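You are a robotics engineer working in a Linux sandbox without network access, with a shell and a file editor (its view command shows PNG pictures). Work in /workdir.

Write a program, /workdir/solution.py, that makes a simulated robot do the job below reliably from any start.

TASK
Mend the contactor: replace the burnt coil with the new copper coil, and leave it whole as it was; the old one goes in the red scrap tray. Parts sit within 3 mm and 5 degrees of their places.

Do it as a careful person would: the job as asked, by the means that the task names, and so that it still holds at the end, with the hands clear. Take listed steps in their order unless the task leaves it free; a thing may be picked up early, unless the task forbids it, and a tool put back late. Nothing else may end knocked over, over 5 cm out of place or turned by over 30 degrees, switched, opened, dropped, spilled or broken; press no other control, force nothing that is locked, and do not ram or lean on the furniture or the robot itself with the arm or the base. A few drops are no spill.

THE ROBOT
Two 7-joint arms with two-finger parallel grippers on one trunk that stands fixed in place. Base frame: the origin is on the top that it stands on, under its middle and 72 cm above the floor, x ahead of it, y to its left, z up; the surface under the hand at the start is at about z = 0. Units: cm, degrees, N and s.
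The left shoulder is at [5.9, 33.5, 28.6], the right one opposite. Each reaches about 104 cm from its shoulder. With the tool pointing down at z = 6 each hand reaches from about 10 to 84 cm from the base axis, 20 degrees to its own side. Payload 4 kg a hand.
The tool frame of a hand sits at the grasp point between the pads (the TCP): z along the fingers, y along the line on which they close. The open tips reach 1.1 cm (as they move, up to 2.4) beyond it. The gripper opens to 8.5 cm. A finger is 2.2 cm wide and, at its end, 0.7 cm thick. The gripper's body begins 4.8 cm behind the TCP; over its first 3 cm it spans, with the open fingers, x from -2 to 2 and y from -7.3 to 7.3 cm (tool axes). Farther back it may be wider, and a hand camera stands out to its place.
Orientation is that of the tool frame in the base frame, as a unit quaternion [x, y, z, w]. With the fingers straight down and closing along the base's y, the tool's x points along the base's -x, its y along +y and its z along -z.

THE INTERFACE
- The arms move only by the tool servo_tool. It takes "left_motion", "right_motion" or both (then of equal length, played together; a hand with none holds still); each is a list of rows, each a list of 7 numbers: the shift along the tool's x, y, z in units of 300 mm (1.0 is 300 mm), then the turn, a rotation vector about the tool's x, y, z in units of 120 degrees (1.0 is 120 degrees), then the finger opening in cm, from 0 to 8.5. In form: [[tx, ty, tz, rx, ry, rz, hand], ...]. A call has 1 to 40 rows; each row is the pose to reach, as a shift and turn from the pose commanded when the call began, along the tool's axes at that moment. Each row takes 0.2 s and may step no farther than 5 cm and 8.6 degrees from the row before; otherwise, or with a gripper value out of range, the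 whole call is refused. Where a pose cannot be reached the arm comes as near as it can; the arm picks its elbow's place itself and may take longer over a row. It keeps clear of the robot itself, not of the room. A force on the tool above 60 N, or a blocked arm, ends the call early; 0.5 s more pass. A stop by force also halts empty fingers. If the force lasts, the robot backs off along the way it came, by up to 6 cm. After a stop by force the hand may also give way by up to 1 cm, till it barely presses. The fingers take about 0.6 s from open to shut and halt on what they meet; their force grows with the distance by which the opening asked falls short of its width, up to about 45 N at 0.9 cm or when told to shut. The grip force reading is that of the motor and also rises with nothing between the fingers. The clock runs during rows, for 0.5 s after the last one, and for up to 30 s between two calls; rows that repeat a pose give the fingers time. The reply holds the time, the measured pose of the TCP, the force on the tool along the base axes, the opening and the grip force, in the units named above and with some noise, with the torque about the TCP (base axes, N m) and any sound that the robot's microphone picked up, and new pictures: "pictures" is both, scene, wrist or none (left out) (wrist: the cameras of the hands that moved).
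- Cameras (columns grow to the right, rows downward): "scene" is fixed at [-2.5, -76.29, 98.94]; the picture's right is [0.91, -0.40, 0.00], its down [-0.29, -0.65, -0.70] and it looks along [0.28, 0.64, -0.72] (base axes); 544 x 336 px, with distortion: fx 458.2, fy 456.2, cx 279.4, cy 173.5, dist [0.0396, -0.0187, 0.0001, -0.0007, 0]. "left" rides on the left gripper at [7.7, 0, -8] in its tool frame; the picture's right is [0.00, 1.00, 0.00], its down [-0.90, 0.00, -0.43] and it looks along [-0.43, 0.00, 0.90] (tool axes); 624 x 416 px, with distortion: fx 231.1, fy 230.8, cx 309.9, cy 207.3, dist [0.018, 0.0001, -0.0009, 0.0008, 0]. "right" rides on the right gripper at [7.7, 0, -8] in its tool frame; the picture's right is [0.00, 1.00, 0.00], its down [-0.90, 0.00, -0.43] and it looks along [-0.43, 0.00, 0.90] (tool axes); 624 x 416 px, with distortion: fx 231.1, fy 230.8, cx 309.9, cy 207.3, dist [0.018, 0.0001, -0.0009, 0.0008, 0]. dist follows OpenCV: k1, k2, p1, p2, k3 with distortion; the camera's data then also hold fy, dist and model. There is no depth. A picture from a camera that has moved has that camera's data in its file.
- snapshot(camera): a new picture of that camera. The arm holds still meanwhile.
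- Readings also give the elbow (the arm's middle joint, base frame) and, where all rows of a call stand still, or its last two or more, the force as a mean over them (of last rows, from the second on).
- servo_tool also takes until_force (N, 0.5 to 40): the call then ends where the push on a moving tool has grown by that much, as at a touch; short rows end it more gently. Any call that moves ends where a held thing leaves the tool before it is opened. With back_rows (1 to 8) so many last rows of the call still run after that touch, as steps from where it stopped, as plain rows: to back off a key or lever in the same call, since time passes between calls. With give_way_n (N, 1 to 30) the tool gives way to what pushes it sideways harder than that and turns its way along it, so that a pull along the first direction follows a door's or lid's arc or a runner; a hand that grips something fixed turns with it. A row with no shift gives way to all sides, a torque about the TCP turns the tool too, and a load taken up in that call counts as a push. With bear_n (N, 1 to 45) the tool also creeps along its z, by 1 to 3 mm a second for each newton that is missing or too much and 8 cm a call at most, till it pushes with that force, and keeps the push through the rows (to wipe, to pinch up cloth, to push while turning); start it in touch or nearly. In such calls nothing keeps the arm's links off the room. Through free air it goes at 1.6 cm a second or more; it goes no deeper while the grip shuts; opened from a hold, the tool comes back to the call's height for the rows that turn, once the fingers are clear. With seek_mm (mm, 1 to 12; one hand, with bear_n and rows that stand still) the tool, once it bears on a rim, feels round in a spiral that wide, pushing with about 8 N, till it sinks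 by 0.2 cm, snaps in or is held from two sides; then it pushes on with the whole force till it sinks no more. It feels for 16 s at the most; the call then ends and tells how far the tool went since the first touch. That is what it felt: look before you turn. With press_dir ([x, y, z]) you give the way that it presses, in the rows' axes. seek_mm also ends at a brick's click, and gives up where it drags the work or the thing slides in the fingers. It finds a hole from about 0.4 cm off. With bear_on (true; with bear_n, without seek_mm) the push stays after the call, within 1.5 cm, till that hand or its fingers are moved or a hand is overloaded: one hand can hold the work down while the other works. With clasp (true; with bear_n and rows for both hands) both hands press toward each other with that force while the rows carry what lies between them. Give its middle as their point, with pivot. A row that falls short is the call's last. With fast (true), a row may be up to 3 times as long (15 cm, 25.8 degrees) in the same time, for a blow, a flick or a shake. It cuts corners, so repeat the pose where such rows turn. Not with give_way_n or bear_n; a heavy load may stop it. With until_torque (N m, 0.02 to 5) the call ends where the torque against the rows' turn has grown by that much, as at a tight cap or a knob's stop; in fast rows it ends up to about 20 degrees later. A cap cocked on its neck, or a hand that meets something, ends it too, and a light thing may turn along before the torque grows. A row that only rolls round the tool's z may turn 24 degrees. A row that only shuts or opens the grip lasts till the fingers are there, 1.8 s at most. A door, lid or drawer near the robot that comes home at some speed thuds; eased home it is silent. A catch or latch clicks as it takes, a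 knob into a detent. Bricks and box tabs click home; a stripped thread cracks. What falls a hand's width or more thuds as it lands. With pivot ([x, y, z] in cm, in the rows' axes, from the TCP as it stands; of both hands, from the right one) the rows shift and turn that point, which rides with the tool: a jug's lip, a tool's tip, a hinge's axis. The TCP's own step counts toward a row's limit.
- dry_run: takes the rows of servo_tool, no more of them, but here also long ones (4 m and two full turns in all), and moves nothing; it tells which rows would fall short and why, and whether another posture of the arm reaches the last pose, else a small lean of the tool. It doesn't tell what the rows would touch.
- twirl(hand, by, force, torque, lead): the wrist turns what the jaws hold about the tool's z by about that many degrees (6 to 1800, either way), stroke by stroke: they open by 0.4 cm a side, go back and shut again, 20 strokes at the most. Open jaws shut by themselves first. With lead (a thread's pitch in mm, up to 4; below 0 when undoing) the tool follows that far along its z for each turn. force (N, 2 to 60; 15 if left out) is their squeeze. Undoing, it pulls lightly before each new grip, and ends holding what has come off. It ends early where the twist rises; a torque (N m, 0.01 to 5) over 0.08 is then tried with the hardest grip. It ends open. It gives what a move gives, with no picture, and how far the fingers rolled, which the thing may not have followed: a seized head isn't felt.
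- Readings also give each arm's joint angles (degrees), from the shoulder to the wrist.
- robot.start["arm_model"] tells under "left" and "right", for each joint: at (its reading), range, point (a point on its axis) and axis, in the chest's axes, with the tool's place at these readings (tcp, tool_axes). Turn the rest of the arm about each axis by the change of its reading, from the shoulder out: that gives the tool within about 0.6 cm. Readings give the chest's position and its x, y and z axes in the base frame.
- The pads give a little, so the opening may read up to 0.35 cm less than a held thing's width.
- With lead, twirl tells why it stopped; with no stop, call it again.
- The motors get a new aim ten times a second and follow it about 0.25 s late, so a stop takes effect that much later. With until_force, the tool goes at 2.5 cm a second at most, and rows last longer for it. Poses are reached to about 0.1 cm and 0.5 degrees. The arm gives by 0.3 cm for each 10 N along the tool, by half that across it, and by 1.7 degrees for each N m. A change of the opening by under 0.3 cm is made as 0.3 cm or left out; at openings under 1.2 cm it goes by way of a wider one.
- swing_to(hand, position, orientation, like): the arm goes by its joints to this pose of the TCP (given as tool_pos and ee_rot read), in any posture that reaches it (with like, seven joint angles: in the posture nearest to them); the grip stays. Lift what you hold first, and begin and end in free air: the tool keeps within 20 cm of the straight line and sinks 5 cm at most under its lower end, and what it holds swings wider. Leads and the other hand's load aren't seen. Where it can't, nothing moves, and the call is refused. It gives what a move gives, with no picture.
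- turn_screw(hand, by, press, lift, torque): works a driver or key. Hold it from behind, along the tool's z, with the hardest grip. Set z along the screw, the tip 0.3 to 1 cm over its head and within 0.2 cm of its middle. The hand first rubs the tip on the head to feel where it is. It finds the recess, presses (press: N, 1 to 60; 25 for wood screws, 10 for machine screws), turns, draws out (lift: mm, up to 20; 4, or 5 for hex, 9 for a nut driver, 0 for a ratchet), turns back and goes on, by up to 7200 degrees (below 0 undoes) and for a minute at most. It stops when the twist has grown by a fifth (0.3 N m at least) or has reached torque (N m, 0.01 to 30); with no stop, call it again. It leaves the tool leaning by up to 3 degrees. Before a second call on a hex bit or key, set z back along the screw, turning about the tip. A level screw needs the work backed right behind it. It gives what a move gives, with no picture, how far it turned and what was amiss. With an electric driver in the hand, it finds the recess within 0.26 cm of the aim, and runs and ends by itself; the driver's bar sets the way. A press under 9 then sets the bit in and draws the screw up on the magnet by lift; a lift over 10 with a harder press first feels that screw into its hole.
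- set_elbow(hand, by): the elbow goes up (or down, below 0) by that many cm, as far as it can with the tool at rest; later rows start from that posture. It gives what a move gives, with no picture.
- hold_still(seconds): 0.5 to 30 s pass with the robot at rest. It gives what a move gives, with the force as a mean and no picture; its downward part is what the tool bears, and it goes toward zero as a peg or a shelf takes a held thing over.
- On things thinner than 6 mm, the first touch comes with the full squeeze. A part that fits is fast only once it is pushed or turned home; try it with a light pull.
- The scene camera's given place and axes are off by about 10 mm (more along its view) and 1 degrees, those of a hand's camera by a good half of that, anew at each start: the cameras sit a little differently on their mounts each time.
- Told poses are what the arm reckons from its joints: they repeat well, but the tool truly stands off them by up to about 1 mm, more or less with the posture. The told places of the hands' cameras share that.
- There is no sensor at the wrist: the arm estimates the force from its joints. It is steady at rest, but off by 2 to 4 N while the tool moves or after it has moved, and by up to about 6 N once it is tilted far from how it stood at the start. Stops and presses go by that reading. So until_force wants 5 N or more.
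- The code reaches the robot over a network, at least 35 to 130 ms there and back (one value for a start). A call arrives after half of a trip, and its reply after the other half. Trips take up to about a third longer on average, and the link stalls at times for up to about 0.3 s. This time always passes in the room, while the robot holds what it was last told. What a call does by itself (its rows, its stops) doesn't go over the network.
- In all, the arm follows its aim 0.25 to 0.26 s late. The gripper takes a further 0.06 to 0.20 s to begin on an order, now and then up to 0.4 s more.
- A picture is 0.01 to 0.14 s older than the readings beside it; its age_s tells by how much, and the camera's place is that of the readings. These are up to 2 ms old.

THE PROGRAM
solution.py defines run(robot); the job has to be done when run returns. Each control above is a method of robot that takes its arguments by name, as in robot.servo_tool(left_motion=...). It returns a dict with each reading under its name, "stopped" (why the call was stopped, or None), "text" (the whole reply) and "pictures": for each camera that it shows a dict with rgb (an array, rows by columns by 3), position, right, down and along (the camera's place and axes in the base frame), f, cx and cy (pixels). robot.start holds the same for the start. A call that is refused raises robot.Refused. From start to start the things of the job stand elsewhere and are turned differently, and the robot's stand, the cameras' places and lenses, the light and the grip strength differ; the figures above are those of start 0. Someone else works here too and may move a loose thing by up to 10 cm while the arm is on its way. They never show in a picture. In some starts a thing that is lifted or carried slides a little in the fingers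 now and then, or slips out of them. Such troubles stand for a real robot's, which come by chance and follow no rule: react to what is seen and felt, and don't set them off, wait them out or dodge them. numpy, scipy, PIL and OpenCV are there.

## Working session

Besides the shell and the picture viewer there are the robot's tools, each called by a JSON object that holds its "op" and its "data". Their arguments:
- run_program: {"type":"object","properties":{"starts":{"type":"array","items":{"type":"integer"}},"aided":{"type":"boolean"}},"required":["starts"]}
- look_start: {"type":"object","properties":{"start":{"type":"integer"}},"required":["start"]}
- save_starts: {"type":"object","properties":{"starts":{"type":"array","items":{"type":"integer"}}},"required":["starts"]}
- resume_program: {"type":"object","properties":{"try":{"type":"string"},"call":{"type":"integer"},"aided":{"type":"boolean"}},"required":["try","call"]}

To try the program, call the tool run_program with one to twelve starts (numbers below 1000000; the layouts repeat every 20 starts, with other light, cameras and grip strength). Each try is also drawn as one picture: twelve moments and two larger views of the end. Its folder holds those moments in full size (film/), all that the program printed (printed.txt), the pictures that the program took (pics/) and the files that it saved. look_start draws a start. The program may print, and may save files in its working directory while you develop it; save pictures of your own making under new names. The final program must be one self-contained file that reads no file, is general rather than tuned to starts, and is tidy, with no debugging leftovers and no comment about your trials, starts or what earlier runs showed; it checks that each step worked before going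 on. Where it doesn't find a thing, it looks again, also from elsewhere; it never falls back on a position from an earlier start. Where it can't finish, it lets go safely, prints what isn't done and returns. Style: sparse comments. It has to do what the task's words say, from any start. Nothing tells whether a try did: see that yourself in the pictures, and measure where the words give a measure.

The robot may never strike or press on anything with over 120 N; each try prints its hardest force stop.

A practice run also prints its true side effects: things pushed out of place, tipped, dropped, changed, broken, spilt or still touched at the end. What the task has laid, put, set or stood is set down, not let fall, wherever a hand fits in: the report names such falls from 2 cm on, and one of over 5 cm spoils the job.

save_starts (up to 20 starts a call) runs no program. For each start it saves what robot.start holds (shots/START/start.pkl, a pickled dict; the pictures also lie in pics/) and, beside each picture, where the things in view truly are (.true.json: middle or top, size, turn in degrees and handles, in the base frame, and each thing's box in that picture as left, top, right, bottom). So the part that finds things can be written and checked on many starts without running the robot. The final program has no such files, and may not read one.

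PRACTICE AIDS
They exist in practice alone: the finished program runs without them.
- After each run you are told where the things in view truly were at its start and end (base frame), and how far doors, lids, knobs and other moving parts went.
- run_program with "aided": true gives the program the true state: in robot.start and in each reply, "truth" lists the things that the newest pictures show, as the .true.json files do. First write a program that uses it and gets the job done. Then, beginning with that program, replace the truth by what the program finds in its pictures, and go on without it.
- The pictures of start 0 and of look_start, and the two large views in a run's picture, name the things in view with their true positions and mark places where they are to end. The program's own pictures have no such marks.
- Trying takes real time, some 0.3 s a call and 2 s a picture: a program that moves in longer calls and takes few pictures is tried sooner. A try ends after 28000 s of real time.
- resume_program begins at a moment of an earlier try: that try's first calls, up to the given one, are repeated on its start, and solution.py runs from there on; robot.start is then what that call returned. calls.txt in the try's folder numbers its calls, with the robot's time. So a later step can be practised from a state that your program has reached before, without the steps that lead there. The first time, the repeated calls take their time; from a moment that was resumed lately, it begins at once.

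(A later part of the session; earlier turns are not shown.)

```bash
cd /workdir && cat src/60_bench.py
```

```text
# ---------------------------------------------------------------- knowing where everything is

class Bench:
    def __init__(self, robot):
        self.arms = [Arm(robot, 'right'), Arm(robot, 'left')]
        self.board = Thing('board', BOARD)
        self.base = Thing('contactor base', BASE)
        self.tray = Thing('scrap tray', TRAY)
        self.head = Part('head', HEAD, (7.6, 5.6, 6.8), seat=7.05, lead=1.3, depth=0.7)
        self.spring = Part('spring', SPRING, (2.72, 2.72, 2.0), seat=6.26, lead=0.45, depth=0.3)
        self.old = Part('burnt coil', BURNT_COIL, (3.8, 4.4, 3.2), seat=4.08, lead=2.25, depth=-0.1)
        self.new = Part('new coil', NEW_COIL, (3.8, 4.4, 3.2), seat=4.08, lead=2.25, depth=-0.1)
        self.parts = [self.head, self.spring, self.old, self.new]
        self.things = [self.base, self.tray, *self.parts]
        self.print = None

    def other(self, arm):
        return self.arms[arm is self.arms[0]]

    def screens(self, but):
        """What may hide a thing."""
        return [(thing.shape, thing.pose) for thing in self.things
                if thing.pose and thing is not but and thing.shape.opaque]

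    def clutter(self):
        """What may be mistaken for a thing that is sought."""
        return [(LABEL, self.board.pose), (LEAFLET, self.board.pose @ LEAFLET_PLACE),
                *((part.solid, part.pose) for part in self.parts if part.pose)]

    def obstacles(self, but):
        solids = [(thing.solid, thing.pose) for thing in self.things if thing.pose and thing is not but]
        if self.board.pose:
            solids += [(BOARD, self.board.pose), (LEAFLET, self.board.pose @ LEAFLET_PLACE)]
        return solids + [(DESK, Pose()), (TRUNK, Pose())]

    def clear(self, shape, pose, margin, but=None):
        return all(clearance(shape, pose, *obstacle) > margin for obstacle in self.obstacles(but))

    def level(self, places):
        """The height of the flat surface under each place."""
        level = np.zeros(places.shape[:-1])
        for thing, z in ((self.board, 0), (self.tray, 0.4), (self.base, PLATE_TOP)):
            if thing.pose:
                inside = (np.abs(thing.pose.inverse()(places)) < thing.shape.size / 2)[..., :2].all(axis=-1)
                level = np.where(inside, BOARD_TOP + z, level)
        return level

    def seated(self, part):
        if not (part.pose and self.base.pose) or self.arm.load is part:
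            return False
        seat = self.base.pose @ part.seat
        pose = part.pose if part is self.head else part.twin_near(part.pose, seat.R)
        return pose.near(seat, 0.3, 5)

    def resting_on(self, part, thing):
        """Whether a part that is not in the hand has its middle over the thing."""
        if not (part.pose and thing.pose) or self.arm.load is part:
            return False
        return (np.abs(thing.pose.inverse()(part.pose.p)) < thing.shape.size / 2 - 1.5)[:2].all()

    def in_the_way(self, part):
        """Whether a part lies on or against the contactor's body."""
        return self.arm.load is not part and clearance(part.solid, part.pose, HEAD, self.base.pose @ self.head.seat) < 0.3

    # ---- moving about

    def go(self, arm, goal):
        """Takes the hand and its load over to a pose, high enough to clear everything."""
        bodies = [(gripper(arm.gap, whole=True), Pose())] + ([(arm.load.solid, arm.in_hand)] if arm.load else [])
        lowest = min(arm.aim.p[2], goal.p[2]) if all(thing.pose for thing in self.things) else 17
        for height in np.arange(min(lowest, 24), 24.5, 0.5):
            a, b = (pose.at_height(max(height, pose.p[2])) for pose in (arm.aim, goal))
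            if all(clearance(shape, pose @ offset, *obstacle) > 1.4 for pose in arm.between(a, b)
                   for shape, offset in bodies for obstacle in self.obstacles(arm.load)[:-1]):
                break
        arm.glide(a)
        arm.travel(b)
        arm.glide(goal)

    def park(self, arm):
        if not arm.parked:
            if arm.outward * arm.aim.p[1] < 44:
                self.go(arm, arm.doorstep)
            self.go(arm, pointing_down([21, 57 * arm.outward, 22], 45 * arm.outward))
            arm.parked = True

    def use(self, arm):
        self.park(self.other(arm))
        self.arm = arm
        if arm.parked:
            arm.travel(arm.doorstep)

    def look_round(self, place, count, height=13.0):
        """Pictures of a place from up to count sides."""
        views = []
        for arm in (self.arm, self.other(self.arm)):
            for yaw, pitch in ((0, 0), (60, 0), (-55, 0), (120, 0), (0, -20), (0, 20), (45, 20), (180, 0)):
                pose = pointing_down(place, yaw * arm.outward, pitch).backed(height - 2)
                if (len(views) < count and not self.other(arm).load and arm.model.posture(pose) is not None
                        and self.clear(gripper(arm.gap, whole=True), pose, 1.5, arm.load)):
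                    self.use(arm)
                    self.go(arm, pose)
                    views.append(arm.look())
        return views

    # ---- getting the bearings

    def find_contactor(self):
        tiles = lattice(np.arange(18, 52, 7.5), np.arange(-30, 35, 7.5), [BOARD_TOP])
        for yaws, x, y in (([0], 30, 22), (range(-90, 90, 6), 34, 14), (range(-90, 90, 6), 26, 12)):
            for arm in self.arms:
                self.use(arm)
                arm.travel(pointing_down([x, y * arm.outward, 24]))
                guesses = [Pose(tile, turn('z', yaw)) for tile in tiles for yaw in yaws]
                seen = search(CONTACTOR, guesses, shifts_within(3.75, 0.75), [arm.look()], spread=UPRIGHT)
                if seen.edges > 0.45 and seen.colour > 0.6 and seen.length > 300:
                    return seen.pose.at_height(BOARD_TOP)
        raise Setback('the contactor is not in sight')

    def calibrate(self, arm, rough):
        """Finds how the hand's camera sits, from the contactor as seen from several sides."""
        self.use(arm)
        views = []
        for shift, yaw, pitch in (([2, 0, 19], 0, 0), ([0, 0, 15], 50, 0), ([0, 0, 15], -45, 0), ([-2, 0, 15], 0, -20)):
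            pose = pointing_down(rough.p + shift, yaw * arm.outward, pitch)
            if arm.model.posture(pose) is not None:
                arm.travel(pose)
                views.append(arm.look())
        places = [search(CONTACTOR, [rough], shifts_within(3, 0.5, 2), [view], spread=UPRIGHT).pose.p for view in views]
        rows = np.vstack([np.hstack([np.eye(3), -view.camera.R]) for view in views] + [[0, 0, 10, 0, 0, 0]])
        first = np.linalg.lstsq(rows, np.r_[np.ravel(places), 10 * BOARD_TOP], rcond=None)[0]
        arm.mount.correct(np.r_[first[3:], 0, 0, 0])
        pose = fit(CONTACTOR, Pose(first[:3], rough.R).at_height(BOARD_TOP), views,
                   reaches=(8, 6, 5, 4, 3, 2, 2, 1.5), mount=arm.mount)
        if len(views) < 3 or Sighting(CONTACTOR, pose, views).edges < 0.6:
            arm.mount.correct(-arm.mount.error)
            raise Setback(f'the {arm.side} camera could not be set true')
        return pose, views

    def take_bearings(self):
        for arm in self.arms:
            if not arm.parked:
                arm.unfold()
        pose, views = self.find_contactor(), []
        for arm in (self.arm, self.other(self.arm)):
            pose, more = self.calibrate(arm, pose)
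            views += more
        self.base.pose = pose
        for part in (self.head, self.spring, self.old):
            part.pose = pose @ part.seat
        self.print = lettering(self.head.pose, views[-len(more)])
        self.board.pose = search(BOARD, [pose], shifts_within(8), views, self.screens(None)).pose
        for thing in (self.tray, self.new):
            self.find(thing, views[::2])

    # ---- keeping track

    def standing(self, thing, pose):
        """The pose laid flat on the surface under it, where it is nearly so."""
        if thing not in self.parts:
            return pose
        axis = np.abs(pose.R[2]).argmax()
        up = pose.R[:, axis] * np.sign(pose.R[2, axis])
        if thing is self.spring and axis < 2:
            up = unit(UP - pose.R[:, 2] * pose.R[2, 2])
        R = from_vector(unit(np.cross(up, UP)) * np.radians(lean_of(up))) @ pose.R
        heights = [self.level(pose.p) + thing.half[axis]]
        if axis == 2 and np.linalg.norm((pose.p - self.base.pose.p)[:2]) < 0.3:
            heights.append((self.base.pose @ thing.seat).p[2])
        flat = [Pose(pose.p, R).at_height(z) for z in heights]
        return next((each for each in flat if each.near(pose, 0.25, 5)), None)

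    def confirm(self, thing, views, reach=0.8):
        """Looks for a thing near its known pose: True if it is there, None if that place is hidden."""
        others = self.screens(thing)
        seen = Sighting(thing.shape, thing.pose, views, others)
        if seen.length < 0.3 * Sighting(thing.shape, thing.pose, views).length or seen.length < 50:
            return None
        spread = RESTING if self.standing(thing, thing.pose) else np.array([0.1, 0.1, 0.1, 0.02, 0.02, 0.02])
        seen = best_of(refine(thing.shape, thing.pose, views, others, spread, reaches=(4, 3, 2, 1.5)),
                       search(thing.shape, [thing.pose], shifts_within(reach, 0.2), views, others, spread))
        if seen.sure:
            self.note(thing, seen.pose, views)
        return seen.sure

    def note(self, thing, pose, views):
        if thing is self.head:
            for view in views:
                if pose.R[:, 2] @ unit(view.camera.p - pose.p) > 0.6:
                    pattern = lettering(pose, view)
                    if pattern[::-1] @ self.print > pattern @ self.print + 0.25:
                        pose = pose @ Pose(R=turn('z', 180))
        if thing is self.base:
            thing.pose = before = thing.pose or thing.last_seen
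            if pose.R[:, 0] @ before.R[:, 0] < 0:
                pose = pose @ Pose(R=turn('z', 180))
            for part in filter(self.seated, self.parts):
                part.pose = pose @ before.inverse() @ part.pose
        thing.pose = thing.tidy(pose) if thing in self.parts else pose

    def check(self, thing, view):
        """Insists that a thing is still where it was, as far as the picture tells."""
        if self.confirm(thing, [view]) is False:
            thing.lose()
            raise Setback(f'the {thing.name} is not where it was')

    def inspect(self, part, view):
        """Insists that a part which was let go lies as it was put."""
        others = self.screens(part)
        seen = refine(part.shape, part.pose, [view], others, np.array([0.3, 0.3, 0.3, 0.05, 0.05, 0.1]))
        if not seen.sure or not seen.pose.near(part.pose, 0.45, 8):
            part.lose()
            raise Setback(f'the {part.name} did not stay as it was put')
        self.check(part, view)

    def check_load(self, view):
        """Sees how the held part sits between the fingers, in which it may have slid or swung."""
        arm, part = self.arm, self.arm.load
        tool = arm.pose
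        spread = np.array([0.5, 0.05, 0.5, 0.01, 0.01 if part.round else 0.1, 0.01])
        seen = refine(part.shape, part.pose, [view], (), spread, axes=tool.R)
        swung = [tool @ Pose(arm.in_hand.p, turn('y', pitch) @ arm.in_hand.R) for pitch in range(-30, 31, 6)]
        slid = search(part.shape, swung, shifts_within(1.4, 0.2)[:, [0, 2, 1]] @ tool.R.T, [view], (), spread, axes=tool.R)
        if slid.edges > seen.edges + 0.08 and slid.merit > seen.merit:
            seen = slid
        if seen.sure:
            part.pose, arm.in_hand = seen.pose, tool.inverse() @ seen.pose

    def identify(self, thing, place, views, thorough=False):
        """The best sighting of a thing about a place: lying flat, or if thorough in any pose."""
        others = self.screens(thing)
        level = self.level(place) if thing in self.parts else BOARD_TOP
        guesses = [Pose(place, R).at_height(level + thing.height(R)) for R in thing.rests]
        shifts = shifts_within(0.2 * thing.shape.size.max() + 1.2, 0.5)
        best = search(thing.shape, guesses, shifts, views, others, tries=5 if thorough else 2)
        if thorough and thing in self.parts and best.edges < 0.7:
            guesses = [Pose(place, R) for R in thing.rests + thing.leans]
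            best = best_of(best, search(thing.shape, guesses, shifts_within(1.5, 0.5, 1.5), views, others, FREE, 25))
        return best

    def believable(self, thing, seen, views):
        """Whether enough of a sighting is in view, and it takes no other thing's room."""
        if not seen.sure or seen.edges < 0.52 or seen.length < 0.35 * Sighting(thing.shape, seen.pose, views).length:
            return False
        return thing not in self.parts or self.clear(Shape().box(1, 1, -0.5, 0.5), seen.pose, -0.6, thing)

    def places(self, thing):
        """Where a thing's middle may be: on a flat surface, or higher up on the contactor."""
        grid = self.board.pose(lattice(np.arange(-26, 14, 0.8), np.arange(-48, 48, 0.8), [0]))
        grid[:, 2] = self.level(grid)
        raised = grid[grid[:, 2] > BOARD_TOP + 1]
        return np.vstack([grid] + [raised + z * UP for z in np.arange(1, 7.5)]) + max(thing.half.min(), 1) * UP

    def suspects(self, thing, places, views, count):
        """Places at which the pictures hint at a thing, with its best sighting there; the likeliest first."""
        found = [(place, self.identify(thing, place, views))
                 for place in seeds(thing.shape, places, views, self.clutter(), count)]
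        return sorted(found, key=lambda item: -item[1].edges - 0.5 * item[1].colour)

    def find(self, thing, views=()):
        """Searches for a thing: round where it was last seen, then all over the board and beside it."""
        lookouts = [(thing.last_seen.p * [1, 1, 0] + 8 * UP, 2)] if thing.last_seen else []
        lookouts += [(self.board.pose([x, y, 8]), 1) for x in (0, -9) for y in (-14, 14, -30, 30, 0)]
        views, places, tried = list(views), self.places(thing), []
        for lookout in [None] * bool(views) + lookouts:
            views = self.look_round(*lookout) if lookout else views
            suspects = self.suspects(thing, places, views, 6) if views else []
            for place, seen in suspects[:2]:
                if len(views) > 2 and self.believable(thing, seen, views):
                    return self.note(thing, seen.pose, views)
                if len(tried) < 10 and all(np.linalg.norm(place - each) > 2.5 for each in tried):
                    tried.append(place)
                    close = self.look_round(place, 3 if thing in self.parts else 1)
                    near = places[np.linalg.norm(places - place, axis=1) < 4]
                    for spot in seeds(thing.shape, near, close, self.clutter(), 1):
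                        seen = self.identify(thing, spot, close, thorough=True)
                        if self.believable(thing, seen, close):
                            return self.note(thing, self.standing(thing, seen.pose) or seen.pose, close)
        raise Defeat(f'the {thing.name} is not to be found')

    def review(self):
        """After a setback: finds what is lost and makes sure of the rest."""
        for thing in self.things:
            if not thing.pose:
                self.find(thing)
        for thing in self.things:
            if self.confirm(thing, self.look_round(thing.pose.p, 1)) is False:
                thing.lose()
                self.find(thing)
```

```bash
cd /workdir && cat src/65_plan.py src/70_job.py; cat dev/wrap.py dev/lg.sh dev/build.sh
```

```text
# ---------------------------------------------------------------- choosing grips and places

Hold = collections.namedtuple('Hold', 'arm grip opening')
Goal = collections.namedtuple('Goal', 'kind places stances')


class Planner:
    def __init__(self, bench):
        self.bench = bench

    def seat(self, part):
        seat = self.bench.base.pose @ part.seat
        twins = part.twins[:1] if part is self.bench.head else part.twins
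        return [Goal('seat', [(0, seat.p - part.half[2] * UP)], [seat.R @ twin for twin in twins])]

    def scrap(self, part):
        return [Goal('scrap', [(abs(y), self.bench.tray.pose([0, y, 0.4])) for y in (0, -2, 2)], part.stances)]

    def aside(self, part):
        """Free places on the board near the contactor; upright is best, then lying, then upside down."""
        bench, places = self.bench, []
        for place in bench.board.pose(lattice(np.arange(-7, 7.1, 1.0), np.arange(-32, 32.1, 0.5), [0])):
            pose = Pose(place + part.half[2] * UP, bench.base.pose.R)
            rooms = {thing: clearance(part.solid, pose, thing.solid, thing.pose)
                     for thing in bench.things if thing.pose and thing is not part}
            if min(rooms.values()) > 2.2:
                crowding = sum(max((7 if thing in bench.parts else 3) - room, 0) for thing, room in rooms.items())
                places.append((np.linalg.norm(place - bench.base.pose.p) + 3 * crowding, place))
        spots = []
        for cost, place in sorted(places, key=lambda item: item[0]):
            if len(spots) < 6 and all(np.linalg.norm(place - spot) > 4 for _, spot in spots):
                spots.append((cost, place))
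        return [Goal('aside', spots, [R for R in part.stances if abs(part.tipped(R) - tipped) < 1])
                for tipped in (0, 90, 180)]

    @staticmethod
    def effort(arm, tool):
        stretch = np.linalg.norm((tool.p - arm.model.shoulder)[:2])
        return lean_of(-tool.R[:, 2]) + 0.1 * angle_of(tool.R @ DOWN) + max(stretch - 60, 0)

    def workable(self, hold, tool, part):
        """Whether the hand can come along its fingers to a pose, and open and shut there."""
        states = [(hold.grip.width, tool), (hold.opening, tool), (hold.opening, tool.backed(3))]
        return (all(self.bench.clear(gripper(gap, whole=True), pose, 0.2, part) for gap, pose in states)
                and all(hold.arm.model.posture(pose) is not None for pose in (tool, tool.backed(APPROACH))))

    def landings(self, hold, part, in_hand, goal):
        """Poses in which the held part might be put down at the goal, the easiest first."""
        if goal.kind == 'seat' and not hold.grip.square:
            return []
        grip, hand = in_hand.inverse(), gripper(hold.grip.width, whole=True)
        stances = [Pose(part.height(R) * UP, R) for R in goal.stances]
        costs = [(cost + self.effort(hold.arm, stance @ grip + place) + 0.1 * angle_of(stance.R @ part.pose.R.T),
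                  stance + place)
                 for stance in stances if underside(hand, stance @ grip) > 0.2 for cost, place in goal.places]
        return [pose for _, pose in sorted(costs, key=lambda item: item[0])[:60]]

    def landing(self, hold, part, in_hand, goal):
        for pose in self.landings(hold, part, in_hand, goal):
            free = goal.kind != 'aside' or all(clearance(part.solid, pose, thing.solid, thing.pose) > 1.5
                                               for thing in self.bench.things if thing.pose and thing is not part)
            if free and self.workable(hold, pose @ in_hand.inverse(), part):
                return pose
        return None

    def hold_for(self, part, goals):
        """The easiest way to take a part that allows it to be put down at the first possible goal."""
        bench, options = self.bench, []
        latched = part is bench.head and bench.seated(part)
        for grip, arm in itertools.product(part.grips, bench.arms):
            tool = part.pose @ grip.tool
            if underside(gripper(grip.width, whole=True), tool) > 0.2:
                cost = grip.cost + self.effort(arm, tool) + 10 * (arm is not bench.arm)
                if latched and grip.square and not self.foothold(bench.other(arm), tool):
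                    cost += 100
                options += [(cost + extra, Hold(arm, grip, min(grip.width + play, 8.5)))
                            for play, extra in ((1.8, 0), (0.8, 10))]
        holds = [hold for _, hold in sorted(options, key=lambda item: item[0])]
        takes = functools.cache(lambda hold: self.workable(hold, part.pose @ hold.grip.tool, part))
        for goal, hold in itertools.product(goals, holds):
            if (hold.grip.square or goal.kind != 'seat' and not latched) and takes(hold):
                if self.landing(hold, part, hold.grip.tool.inverse(), goal):
                    return hold
        raise Setback(f'no hand can get at the {part.name}')

    def foothold(self, helper, tool):
        """A pose in which the shut fingers of one hand bear on the base plate, clear of the other at tool."""
        bench, hand, puller = self.bench, gripper(0.0, whole=True), gripper(5.6, whole=True)
        out = helper.outward
        for lean, bearing, yaw in itertools.product((38, 44, 50), (50, 62), (8, 0, 30)):
            R = from_vector(np.radians(lean) * turn('z', bearing * out)[:, 1]) @ turn('z', yaw * out) @ DOWN
            pose = Pose(bench.base.pose([3.0, 5.0 * out, PLATE_TOP + 1.3]), R).backed(fingertip(0))
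            way = [pose, pose.backed(4), *helper.between(helper.doorstep, pose.backed(8))]
            if (all(bench.clear(hand, each, 0.2) and clearance(hand, each, puller, tool) > 0.8 for each in way)
                    and all(helper.model.posture(each) is not None for each in (pose, pose.backed(8)))):
                return pose
        return None


# ---------------------------------------------------------------- the job

MOST_REPEATS = 4
MOST_MOVES = 50


class Repair:
    def __init__(self, robot):
        self.bench = bench = Bench(robot)
        self.planner = Planner(bench)
        self.stack = [bench.new, bench.spring, bench.head]

    def fitted(self):
        return list(itertools.takewhile(self.bench.seated, self.stack))

    def next_move(self):
        """The part to move now and where it may go, best first; None when all is done."""
        bench, planner, fitted = self.bench, self.planner, self.fitted()
        loose = [part for part in self.stack if part not in fitted]
        in_the_way = [part for part in loose[::-1] if bench.in_the_way(part)]
        if in_the_way:
            part, goals = in_the_way[0], []
        elif not bench.resting_on(bench.old, bench.tray):
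            part, goals = bench.old, planner.scrap(bench.old)
        elif loose:
            part, goals = loose[0], planner.seat(loose[0])
        else:
            return None
        if bench.arm.load not in (None, part):
            part, goals = bench.arm.load, []
        return part, goals + planner.aside(part)

    # ---- taking a part

    def take(self, part, goals):
        bench, hold = self.bench, self.planner.hold_for(part, goals)
        arm, axes = hold.arm, part.pose.R

        def sighted():
            bench.check(part, arm.look())
            return part.twin_near(part.pose, axes) @ hold.grip.tool

        bench.use(arm)
        bench.go(arm, (part.pose @ hold.grip.tool).backed(APPROACH))
        arm.move(opening=hold.opening)
        tool, arm.hold = sighted(), hold
        arm.glide(tool.backed(APPROACH))
        if not arm.feel(tool, 10, step=1.0):
            raise Setback(f'the hand met something on its way to the {part.name}')
        tool = sighted()
        if not arm.aim.near(tool, 0.4, 8):
            raise Setback(f'the {part.name} has moved')
        arm.glide(tool)
        arm.move(opening=hold.grip.width - 0.35 if part.round else 0, hold=3)
        if abs(arm.gap - hold.grip.width) > 0.3:
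            raise Setback(f'the fingers missed the {part.name}')
        held = arm.pose.inverse() @ part.pose
        arm.in_hand = Pose(held.p * [1, 0, 1], part.twin_near(hold.grip.tool.inverse(), held.R).R)
        arm.load, arm.gripped = part, arm.gap
        if not arm.feel(arm.aim + (part.lead + 0.3) * UP, 10, step=0.3):
            self.pull_off(arm, part)

    def pull_off(self, arm, part):
        """Pulls a part out of its seat while the other hand holds the base down."""
        helper, start = self.bench.other(arm), arm.pose
        foothold = self.planner.foothold(helper, start)
        try:
            if foothold:
                helper.travel(helper.doorstep)
                helper.move(opening=0)
                helper.travel(foothold.backed(8))
                helper.glide(foothold)
                helper.press(30, bear_on=True)
            arm.move(start + 3.3 * UP, step=0.15)
            if not arm.pose.near(start + 3.3 * UP, 0.3, 3):
                arm.move(start)
                arm.let_go()
                raise Setback(f'the {part.name} does not come off')
        finally:
            if foothold:
                helper.move(foothold, step=0.4)
                helper.move(foothold.backed(8))
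                helper.travel(helper.doorstep)
                helper.move(opening=8.5)
                self.bench.park(helper)

    # ---- putting it down

    def put(self, part, goals):
        bench, arm = self.bench, self.bench.arm
        arm.glide(arm.aim + 1.0 * UP)
        view = arm.look()
        bench.check_load(view)
        for thing in (bench.base, *self.fitted()):
            bench.check(thing, view)
        for goal in goals:
            pose = self.planner.landing(arm.hold, part, arm.in_hand, goal)
            if pose:
                break
        else:
            raise Setback(f'there is no place for the {part.name}')
        if goal.kind == 'seat':
            self.insert(arm, part, bench.base.pose.inverse() @ pose)
        else:
            self.set_down(arm, part, pose, bench.tray if goal.kind == 'scrap' else None)
        arm.let_go()
        bench.inspect(part, arm.look())

    def set_down(self, arm, part, pose, tray):
        bench = self.bench
        bench.go(arm, pose @ arm.in_hand.inverse() + 3.5 * UP)
        view = arm.look()
        bench.check_load(view)
        if tray:
            bench.check(tray, view)
        tool = pose @ arm.in_hand.inverse()
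        arm.glide(tool + 3.0 * UP)
        if arm.feel(tool + 0.8 * UP, 8, step=1.0):
            arm.move(tool + -1.0 * UP, step=0.25, until_force=6)
        if abs(part.pose.p[2] - pose.p[2]) > 0.45:
            raise Setback(f'the {part.name} did not come to rest at the height of its place')
        part.pose = bench.standing(part, part.pose.at_height(pose.p[2])) or part.pose

    def insert(self, arm, part, seat):
        """Lines the part up with its seat on the base, both seen in one picture, and pushes it home."""
        bench = self.bench
        tool = bench.base.pose @ seat @ arm.in_hand.inverse()
        bench.go(arm, tool + (part.lead + 1.6) * UP)
        for rise in (0.6, 0.3):
            view = arm.look()
            bench.check_load(view)
            for thing in (bench.base, *self.fitted()):
                bench.check(thing, view)
            home = fit(BASE, bench.base.pose, [view], bench.screens(bench.base), UPRIGHT, (3, 2, 1.5)) @ seat
            tool = home @ arm.in_hand.inverse()
            arm.glide(tool + (part.lead + rise) * UP, step=0.5)

        def push():
            force = 40 if part is bench.head else 6
            arm.move(arm.aim.at_height(tool.p[2] - 0.8 - 0.03 * force), step=0.2, until_force=force)
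            return arm.heard('snap') or part.pose.p[2] < home.p[2] + 0.22

        if not push():
            arm.move(arm.pose + 0.1 * UP)
            arm.press(45 if part is bench.head else 8, seek_mm=4)
            if not (arm.heard('snap') or part.pose.p[2] < home.p[2] + 0.22 or push()):
                raise Setback(f'the {part.name} does not go home')
        arm.move(arm.pose)
        part.pose = bench.base.pose @ seat

    # ---- the whole

    def withdraw(self):
        arm = self.bench.arm
        arm.call('hold_still', seconds=1.0)
        if arm.hold and not arm.load:
            arm.let_go()
        elif arm.load:
            arm.move(arm.pose + 3.0 * UP, step=0.5, until_force=15)

    def work(self):
        bench, setbacks, reviewed = self.bench, collections.Counter(), True
        for _ in range(MOST_MOVES):
            try:
                if not bench.board.pose:
                    bench.take_bearings()
                elif not reviewed:
                    self.withdraw()
                    bench.review()
                reviewed = True
                move = self.next_move()
                if not move:
                    bench.review()
                    if not self.next_move():
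                        return
                elif bench.arm.load:
                    self.put(*move)
                else:
                    self.take(*move)
            except Setback as setback:
                print(f'Setback: {setback}.')
                setbacks[str(setback)] += 1
                reviewed = False
                if setbacks[str(setback)] > MOST_REPEATS:
                    break
        raise Defeat('trying again did not help')

    def give_up(self):
        bench, arm = self.bench, self.bench.arm
        with contextlib.suppress(Setback):
            if arm.load and bench.base.pose:
                self.put(arm.load, self.planner.aside(arm.load))
        with contextlib.suppress(Setback):
            if arm.load:
                arm.move(arm.aim.at_height(0), step=0.5, until_force=6)
        with contextlib.suppress(Setback):
            if arm.hold:
                arm.let_go()
        if not bench.resting_on(bench.old, bench.tray):
            print('Not done: the burnt coil is not in the scrap tray.')
        for part in self.stack[len(self.fitted()):]:
            print(f'Not done: the {part.name} is not fitted in the mended contactor.')


def run(robot):
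    repair = Repair(robot)
    try:
        repair.work()
        print('Done: the new coil is in, the contactor is closed and the burnt coil is in the scrap tray.')
    except Defeat as defeat:
        print(f'Stopped: {defeat}.')
        repair.give_up()
    for arm in repair.bench.arms:
        with contextlib.suppress(Setback):
            repair.bench.park(arm)


# ======================= DEV WRAPPER =======================
import pickle, builtins, time as _time, traceback
np.set_printoptions(suppress=True,precision=2,linewidth=200)
MAXLOOK=110; KNOWN={}; N=[0]; LAST=[None]; T0=_time.process_time()
NAMES={'head':'contactor head','spring':'return spring','burnt coil':'burnt coil','new coil':'new copper coil','contactor base':'contactor base','scrap tray':'red scrap tray'}
def log(*a): open('log.txt','a').write(' '.join(map(str,a))+'\n')
def print(*a):
    log('!!!!',*a); builtins.print(*a)
def ypr(R): return Rotation.from_matrix(R).as_euler('ZYX',degrees=True).round(1)
def _truth(r):
    for x in r.get('truth') or []:
        if 'centre' in x and x['name'] in NAMES.values():
            k=(x['centre'],x['yaw'],x['tilt'])
            if KNOWN.get(x['name'])!=k: log('      TRUTH',x['name'],*k)
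            KNOWN[x['name']]=k
_call=Arm.call
def call(s,control,goal=None,**a):
    try: return _call(s,control,goal,**a)
    finally:
        r=s.reply
        if r is not LAST[0]:
            LAST[0]=r
            ex=[l for l in r['text'].split('\n') if not l.startswith(('left','right','chest','clock','stops so'))]
            o={k:v for k,v in a.items() if k in('until_force','bear_n','seek_mm','bear_on')}
            if control!='snapshot':
                log('t=%.0f cpu=%.0f'%(r['clock'],_time.process_time()-T0),s.side[0],control[:5],o or '','p',s.pose.p,'ypr',ypr(s.pose.R@DOWN),'err',(s.pose.p-goal.p) if goal else '','F',s.reading('contact_force'),'gap',s.gap,'elb',s.reading('elbow')[2],ex or '')
            _truth(r)
        else: log('REFUSED?',control,traceback.format_exc()[-300:])
Arm.call=call
_look=Arm.look
BENCH=[None]; SNAP=[None]
def look(s):
    v=_look(s); N[0]+=1; v.n=N[0]; b=BENCH[0]
    log('   LOOK',N[0],s.side)
    if N[0]>MAXLOOK: raise SystemExit('too many looks')
    pickle.dump(dict(pic=SNAP[0]['pictures'][s.side],tcp=(s.pose.p,s.pose.R),truth=SNAP[0].get('truth'),gap=s.gap,side=s.side,mount=s.mount.error,
        known={t.name:(t.pose.p,t.pose.R) for t in b.things+[b.board] if t.pose},load=s.load and s.load.name),open('%03d.pkl'%N[0],'wb'))
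    return v
Arm.look=look
_init=Bench.__init__
def init(s,robot): _init(s,robot); BENCH[0]=s
Bench.__init__=init
def vs(t):
    if not t.pose: return 'lost'
    k=KNOWN.get(NAMES.get(t.name))
    return '%s ypr %s'%(t.pose.p,ypr(t.pose.R))+(' d %s'%(t.pose.p-k[0]) if k else '')
_best=best_of; SEEN=[None]
def best_of(*a): SEEN[0]=_best(*a); return SEEN[0]
_refine=refine; REF=[]
def refine(*a,**k): r=_refine(*a,**k); REF.append(r); return r
def sg(s): return 'e%.2f c%.2f L%.0f'%(s.edges,s.colour,s.length) if s else '-'
def wrap(cls,name,pre=None,post=None):
    f=getattr(cls,name)
    def g(s,*a,**k):
        if pre: pre(s,*a,**k)
        n=len(REF); SEEN[0]=None; r=None
        try: r=f(s,*a,**k); return r
        finally:
            if post: post(s,r,REF[n:],*a,**k)
    setattr(cls,name,g)
wrap(Bench,'confirm',post=lambda s,r,R,t,v,*a:log('   confirm',t.name,r,sg(SEEN[0]),vs(t)))
wrap(Bench,'inspect',post=lambda s,r,R,t,v:log('   inspect',t.name,sg(R[0]),R[0].pose.p,ypr(R[0].pose.R)))
wrap(Bench,'identify',post=lambda s,r,R,t,p,*a,**k:log('   identify',t.name,p,sg(r),r and r.pose.p,r and ypr(r.pose.R)))
wrap(Bench,'check_load',post=lambda s,r,R,v:log('   load',s.arm.load.name,sg(R[0]),'slid',sg(SEEN[0]),'in hand',s.arm.in_hand.p,np.degrees(to_vector(s.arm.in_hand.R@s.arm.load.twin_near(s.arm.hold.grip.tool.inverse(),s.arm.in_hand.R).R.T)),vs(s.arm.load)))
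wrap(Bench,'find',pre=lambda s,t,*a:log('== FIND',t.name),post=lambda s,r,R,t,*a:log('   found',t.name,vs(t)))
wrap(Bench,'review',pre=lambda s:log('== REVIEW'))
wrap(Bench,'calibrate',post=lambda s,r,R,a,p:log('   mount',a.side,a.mount.error[:3],np.degrees(a.mount.error[3:]),r and r[0].p))
wrap(Planner,'hold_for',post=lambda s,r,R,p,g:r and log('   hold',r.arm.side,r.grip.width,r.grip.square,r.opening,ypr((p.pose@r.grip.tool).R@DOWN)))
wrap(Repair,'take',pre=lambda s,p,g:log('== TAKE',p.name,g[0].kind))
wrap(Repair,'put',pre=lambda s,p,g:log('== PUT',p.name,g[0].kind))
wrap(Repair,'pull_off',pre=lambda s,a,p:log('== PULL',p.name))
_run=run
def run(robot):
    _truth(robot.start)
    _snap=robot.snapshot
    def snap(**k):
        SNAP[0]=_snap(**k); _truth(SNAP[0])
        if not N[0]: log('snapkeys',list(SNAP[0]),SNAP[0].get('text'))
        return SNAP[0]
    robot.snapshot=snap
    try: _run(robot)
    except Exception: log(traceback.format_exc()); raise
    log('END cpu %.0f'%(_time.process_time()-T0))
#!/bin/bash
# lg.sh run from-pattern nlines [occurrence]
f=/workdir/runs/$1/log.txt; n=$(grep -n "$2" $f | sed -n "${4:-1}p" | cut -d: -f1)
sed -n "$n,+$3p" $f | sed "s/cpu=[0-9]* //; s/ elb [0-9.]*//; s/{'until_force': \([0-9]*\)}/uf\1/; s/stopped in row \([0-9]*\) ([a-z]* hand): the force on the tool changed by as much as was asked/TOUCH r\1/; s/  */ /g" | cut -c1-${W:-190}
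#!/bin/bash
cd /workdir; cat src/*.py > solution.py
for f in "$@"; do cat dev/$f.py >> solution.py; done
python -c "import ast;ast.parse(open('solution.py').read())" && python -m pyflakes solution.py 2>/dev/null | head
```

```bash
cd /workdir && ls runs; W=230 dev/lg.sh 016_start60 '== PULL head' 110 2 | cut -c1-230
```

```text
002_start1
003_start0
004_start0
005_start0
006_start0
007_start13
007_start2
007_start6
008_start13
008_start2
008_start6
009_start0
009_start1
009_start10
009_start11
009_start12
009_start14
009_start3
009_start4
009_start5
009_start7
009_start8
009_start9
010_start15
010_start16
010_start17
010_start18
010_start19
010_start20
010_start40
010_start60
011_start60
012_start60
013_start60
014_start60
015_start60
016_start1
016_start60
== PULL head
t=385 r swing p [ 24.83 -46.57 21.99] ypr [-20.2 0.2 -0. ] err [ 0.01 0.07 -0.01] F [-0.3, -1.9, 4.0] gap 8.51 
t=387 r swing p [ 27.96 -37.99 21.98] ypr [ 0. 0. -0.2] err [-0.04 0.01 -0.02] F [-0.2, -0.6, 2.7] gap 8.51 
t=389 r servo p [ 27.96 -38. 21.96] ypr [ 0. 0. -0.1] err [-0.04 0. -0.04] F [-0.2, -0.5, 2.8] gap 0.0 
t=392 r swing p [ 37.66 -19.24 15.42] ypr [-0.7 18.3 18.4] err [0.03 0.03 0.02] F [-0.2, -3.3, 0.3] gap 0.0 
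t=393 r swing p [42.5 -9.9 12.06] ypr [-1.2 27.2 27.6] err [ 0.05 0. -0.04] F [0.8, -3.0, 0.5] gap 0.0 
t=395 r servo p [39.28 -6.13 5.77] ypr [-1.2 27.1 27.7] err [-0. -0. -0.02] F [2.0, -0.8, 1.1] gap 0.0 
t=397 r servo {'bear_n': 30, 'bear_on': True} p [39.28 -6.12 5.16] ypr [-1. 27.1 28.2] err [-0. 0.01 -0.63] F [-3.6, -7.0, 29.4] gap 0.0 
t=403 l servo p [35.27 0.04 12.58] ypr [0. 0. 0.2] err [0.04 0. 0.01] F [-1.2, -0.3, -4.7] gap 5.6 ['heard: pop']
 TRUTH contactor head [35.4, 0.0, 11.3] -90.0 0
t=404 r servo p [39.29 -6.07 5.17] ypr [-1.1 27.2 27.3] err [ 0.01 0.06 -0.62] F [-1.3, -3.0, 14.0] gap 0.0 
t=406 r servo p [42.5 -9.85 10.93] ypr [-1.4 27.2 26.9] err [ 0.05 0.05 -1.17] F [0.1, -1.2, 1.1] gap 0.0 
t=408 r swing p [ 37.64 -19.32 15.44] ypr [-1. 18.2 18.4] err [ 0.01 -0.05 0.04] F [1.8, -2.0, -0.1] gap 0.0 
t=411 r swing p [ 28. -38.06 21.99] ypr [-0.2 0.1 0.2] err [ 0. -0.06 -0.01] F [0.0, -0.9, 1.3] gap 0.0 
t=412 r servo p [ 28.01 -38.03 21.98] ypr [-0.1 0.2 0.1] err [ 0.01 -0.03 -0.02] F [0.1, -0.7, 1.4] gap 8.51 
t=413 r swing p [ 28.01 -38.03 21.98] ypr [-0.1 0.2 0.1] err [ 0.01 -0.03 -0.02] F [0.1, -0.9, 1.3] gap 8.51 
t=415 r swing p [ 23.54 -50.09 22. ] ypr [-28.7 0.2 0.2] err [-0.01 0. 0. ] F [1.0, -1.4, 1.8] gap 8.51 
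t=417 r swing p [ 21.02 -57.04 22.01] ypr [-45.2 -0. 0.3] err [ 0.02 -0.04 0.01] F [-0.5, -1.2, 0.4] gap 8.51 
== PUT head aside
t=419 l servo p [35.25 0.08 13.57] ypr [0. 0. 0.2] err [0.02 0.04 0. ] F [-1.6, -1.1, -4.4] gap 5.6 
 TRUTH contactor head [35.3, 0.1, 12.3] -90.0 0
 LOOK 45 left
 load head e0.63 c0.73 L1216 slid e0.63 c0.73 L1216 in hand [-0.03 0.02 1.28] [ 0.12 -0.21 -0.03] [35.28 0.1 12.29] ypr [ 0. -0.2 0.1] d [-0.02 0. -0.01]
 confirm contactor base True e0.92 c0.68 L643 [35.29 0.1 0.9 ] ypr [-0. 0.1 0.1] d [-0.01 0.1 -2.4 ]
 confirm new coil None - [35.39 0.15 4.99] ypr [-179. -0.1 -0.1] d [-0.01 0.15 -0.01]
t=420 l servo p [35.26 0.02 14.68] ypr [0. 0. 0.2] err [ 0.03 -0.02 0.07] F [-2.0, -0.3, -5.2] gap 5.6 
 TRUTH contactor head [35.4, 0.0, 13.4] -90.0 0
t=422 l swing p [35.79 13.6 14.56] ypr [-0.1 0.2 0.2] err [ 0.04 0.02 -0.05] F [-1.1, -1.1, -4.0] gap 5.6 
 TRUTH contactor head [35.9, 13.6, 12.8] -90.0 1
t=424 l servo p [35.75 13.55 9.07] ypr [-0.1 0.2 0.2] err [ 0. -0.03 -0.04] F [-2.2, -0.8, -1.5] gap 5.6 
 TRUTH contactor head [35.8, 13.5, 7.3] -90.0 1
 TRUTH return spring [35.5, -0.1, 7.2] -85.0 0
 LOOK 46 left
 load head e0.36 c0.76 L1277 slid e0.76 c0.78 L1249 in hand [-0.05 0.03 1.77] [ 0. 0.46 -0.04] [35.79 13.59 7.3 ] ypr [-0.1 0.7 0.2] d [-0.01 0.09 -0. ]
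t=425 l servo p [35.76 13.57 9.12] ypr [-0.1 -0.2 -0.1] err [0.05 0.01 0.02] F [-2.4, -0.8, -1.4] gap 5.6 
 TRUTH contactor head [35.9, 13.6, 7.3] -90.0 0
t=427 l servo uf8 p [35.73 13.58 6.88] ypr [-0.1 -0.2 -0.1] err [ 0.02 0.02 -0.02] F [-2.3, -0.1, -1.3] gap 5.6 
 TRUTH contactor head [35.8, 13.6, 5.1] -90.0 0
t=429 l servo uf6 p [35.69 13.55 6.03] ypr [-0.1 -0.5 0.1] err [-0.02 -0.01 0.93] F [0.3, 0.2, -1.5] gap 5.6 ["TOUCH r6; the commanded pose now lies on the row's line, as far along as the tool got"]
 TRUTH contactor head [35.8, 13.5, 4.3] -90.0 0
t=431 l servo p [35.69 13.55 6.03] ypr [-0.1 -0.5 0.1] err [0. 0. 0.] F [0.2, 0.2, 1.2] gap 7.45 
t=434 l servo uf15 p [35.61 13.58 12.54] ypr [-0.1 -0.5 0.1] err [-0.03 0.04 0.01] F [-1.9, 0.4, -4.8] gap 7.45 
 LOOK 47 left
 confirm head True e0.87 c0.95 L844 [35.74 13.55 4.3 ] ypr [-0.2 -0. 0. ] d [-0.06 0.05 -0. ]
 inspect head e0.94 c0.95 L839 [35.78 13.55 4.22] [-0.2 -0.2 0.1]
== TAKE spring aside
 hold left 2.72 True 4.5200000000000005 [-0. 0. 0.1]
t=437 l swing p [35.65 0.39 15.79] ypr [0. 0.1 0.1] err [-0.01 -0.04 -0.02] F [-2.2, 1.2, -0.6] gap 7.45 
t=439 l servo p [35.67 0.42 15.78] ypr [0. 0.1 0. ] err [ 0.01 -0.01 -0.03] F [-2.3, 1.1, -0.6] gap 4.56 
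 LOOK 48 left
 confirm spring True e0.63 c0.89 L229 [35.45 -0.05 7.16] ypr [ 0. -0.5 -0.5] d [-0.05 0.05 -0.04]
t=440 l servo p [35.36 -0.06 15.79] ypr [ 0. -0.6 -0.3] err [-0.02 -0.09 -0.02] F [-0.1, 0.7, 0.3] gap 4.56 
t=444 l servo uf10 p [35.42 -0.06 9.35] ypr [ 0. -0.6 -0.3] err [-0.02 -0.03 0.04] F [-0.8, 0.1, -0.2] gap 4.56 
 LOOK 49 left
 confirm spring True e0.65 c0.51 L344 [35.42 0.02 7.16] ypr [ 0. -0.4 -0.6] d [-0.08 0.12 -0.04]
t=445 l servo p [35.38 0.04 9.33] ypr [ 0. -0.6 -0.3] err [-0.02 -0. 0.02] F [-0.5, -0.9, -1.3] gap 4.56 
t=447 l servo p [35.38 0.03 9.32] ypr [ 0. -0.6 -0.3] err [-0.02 -0.01 0.01] F [-0.4, -0.9, -1.4] gap 2.75 
 TRUTH return spring [35.4, 0.0, 7.2] -85.0 0
t=448 l servo uf10 p [35.39 0.05 10.04] ypr [ 0. -0.6 -0.3] err [-0.01 0.01 -0.02] F [-0.7, -1.6, -1.2] gap 2.75 
 TRUTH return spring [35.5, 0.0, 7.9] -85.0 0
== PUT spring seat
t=450 l servo p [35.35 0. 11.03] ypr [ 0. -0.6 -0.3] err [-0.05 -0.04 -0.03] F [-0.1, -0.3, -2.5] gap 2.75 
 TRUTH return spring [35.4, 0.0, 8.9] -85.0 0
 LOOK 50 left
 load spring e0.69 c0.45 L343 slid e0.62 c0.47 L317 in hand [-0.04 0.05 2.19] [ 0.23 0.16 -0. ] [35.41 0.04 8.84] ypr [-0. -0.4 -0.6] d [ 0.01 0.04 -0.06]
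 confirm contactor base True e0.87 c0.75 L1080 [35.29 0.07 0.9 ] ypr [0. 0.1 0.1] d [-0.01 0.07 -2.4 ]
 confirm new coil True e0.74 c0.71 L618 [35.32 0.01 4.99] ypr [-179.9 -0.1 -0.1] d [-0.08 0.01 -0.01]
t=452 l servo p [35.34 0.03 11.56] ypr [ 0. -0.6 -0.3] err [-0.06 -0.01 -0. ] F [-0.9, 0.0, -1.4] gap 2.75 
 TRUTH return spring [35.4, 0.0, 9.4] -85.0 0
t=453 l swing p [35.26 -0.06 11.61] ypr [ 0.1 -0.1 0.5] err [ 0. -0.08 0.05] F [-1.1, 0.1, -1.7] gap 2.75 
 TRUTH return spring [35.3, 0.0, 9.5] -85.0 1
t=454 l servo p [35.24 -0.02 11.44] ypr [ 0.1 -0.1 0.5] err [-0.02 -0.04 0.03] F [-1.0, 1.3, -0.8] gap 2.75 
 TRUTH return spring [35.3, 0.0, 9.3] -85.0 1
 LOOK 51 left
 load spring e0.65 c0.45 L344 slid e0.45 c0.82 L296 in hand [-0.01 0.07 2.18] [ 0.46 0.32 -0. ] [35.25 0.07 9.26] ypr [ 0.1 0.2 -0. ] d [-0.05 0.07 -0.04]
 confirm contactor base True e0.87 c0.74 L1066 [35.31 0.1 0.9 ] ypr [0. 0.1 0.1] d [ 0.01 0.1 -2.4 ]
 confirm new coil True e0.71 c0.74 L616 [35.34 0.04 4.99] ypr [-179.9 -0.1 -0.1] d [-0.06 0.04 -0.01]
t=456 l servo p [35.29 0.06 10.39] ypr [ 0.1 -0.1 0.5] err [ 0.01 0.04 -0.01] F [-1.9, 0.0, -1.3] gap 2.75 
 TRUTH return spring [35.3, 0.1, 8.3] -85.0 1
 LOOK 52 left
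 load spring e0.71 c0.44 L335 slid e0.62 c0.51 L316 in hand [-0.01 0.08 2.13] [0.48 0.45 0. ] [35.31 0.16 8.26] ypr [ 0.1 0.3 -0. ] d [ 0.01 0.06 -0.04]
 confirm contactor base True e0.87 c0.76 L1098 [35.31 0.1 0.9 ] ypr [0. 0.1 0.1] d [ 0.01 0.1 -2.4 ]
 confirm new coil True e0.71 c0.69 L612 [35.33 0.05 4.99] ypr [-179.9 -0.1 -0.1] d [-0.07 0.05 -0.01]
t=458 l servo p [35.27 0.03 10.04] ypr [ 0.1 -0.5 0.9] err [ 0. 0.02 -0.01] F [-1.1, -1.0, -1.9] gap 2.75 
 TRUTH return spring [35.3, 0.0, 7.9] -85.0 1
t=460 l servo uf6 p [35.29 -0.03 9.35] ypr [ 0.1 -0.5 0.9] err [ 0.02 -0.04 1.03] F [-1.5, -1.5, -0.3] gap 2.75 ["TOUCH r6; the commanded pose now lies on the row's line, as far along as the tool got"]
 TRUTH return spring [35.4, 0.0, 7.2] -84.0 1
t=460 l servo p [35.3 -0.03 9.35] ypr [ 0.1 -0.5 0.9] err [0.01 0. 0. ] F [-1.3, -1.5, -0.4] gap 2.75 
t=462 l servo p [35.3 -0.03 9.34] ypr [ 0.1 -0.5 0.9] err [ 0.01 0. -0.01] F [-1.3, -1.5, -0.5] gap 4.6 
 TRUTH return spring [35.4, 0.0, 7.2] -84.0 0
t=465 l servo uf15 p [35.21 -0.07 15.85] ypr [ 0.1 -0.5 0.8] err [-0.03 0.06 0. ] F [-0.4, 0.2, -1.4] gap 4.6 
 LOOK 53 left
 confirm spring True e0.68 c0.83 L226 [35.34 0.11 7.17] ypr [-0. 0.1 0.1] d [-0.06 0.11 -0.03]
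 inspect spring e0.75 c0.85 L228 [35.31 0.09 7.25] [ 0.5 -0.3 2.4]
== TAKE head seat
 hold left 5.6 True 7.3999999999999995 [-0.2 -0. 0. ]
t=469 l swing p [35.75 13.49 12.11] ypr [ 0. 0. -0.2] err [ 0.01 -0.06 -0.02] F [-1.1, 0.1, -0.1] gap 4.6 
t=470 l servo p [35.75 13.48 12.11] ypr [ 0. 0. -0.1] err [ 0.01 -0.07 -0.02] F [-1.2, 0.0, -0.1] gap 7.49 
 LOOK 54 left
 confirm head True e0.85 c0.94 L869 [35.74 13.57 4.3 ] ypr [-0.1 -0. 0. ] d [-0.06 0.07 -0. ]
t=472 l servo p [35.75 13.48 12.11] ypr [ 0. 0. -0.1] err [ 0.01 -0.09 -0.02] F [-0.9, -0.1, 0.0] gap 7.49 
t=475 l servo uf10 p [35.74 13.55 5.62] ypr [ 0. 0. -0.1] err [ 0. -0.02 -0.01] F [-1.8, -0.3, 0.7] gap 7.49 
 LOOK 55 left
 confirm head True e0.64 c0.81 L1352 [35.79 13.56 4.3 ] ypr [-0.3 -0. 0. ] d [-0.01 0.06 -0. ]
t=477 l servo p [35.74 13.54 5.63] ypr [ 0. 0. -0.1] err [-0.05 -0.02 0. ] F [-1.9, -0.3, 0.7] gap 7.49 
t=478 l servo p [35.74 13.52 5.63] ypr [-0.5 -0. -0.1] err [-0.05 -0.04 0. ] F [-1.6, -1.5, 1.0] gap 5.6 
t=480 l servo uf10 p [35.81 13.55 7.28] ypr [-0.5 -0.1 -0.1] err [ 0.02 -0.01 0.05] F [-2.4, -1.0, -4.2] gap 5.6 
 TRUTH contactor head [35.9, 13.5, 5.9] -90.0 0
== PUT head seat
t=482 l servo p [35.75 13.54 8.34] ypr [-0.5 -0. -0.2] err [-0.04 -0.02 0.11] F [-3.4, 0.8, 3.5] gap 5.6 
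 TRUTH contactor head [35.8, 13.5, 4.3] -91.0 0
```

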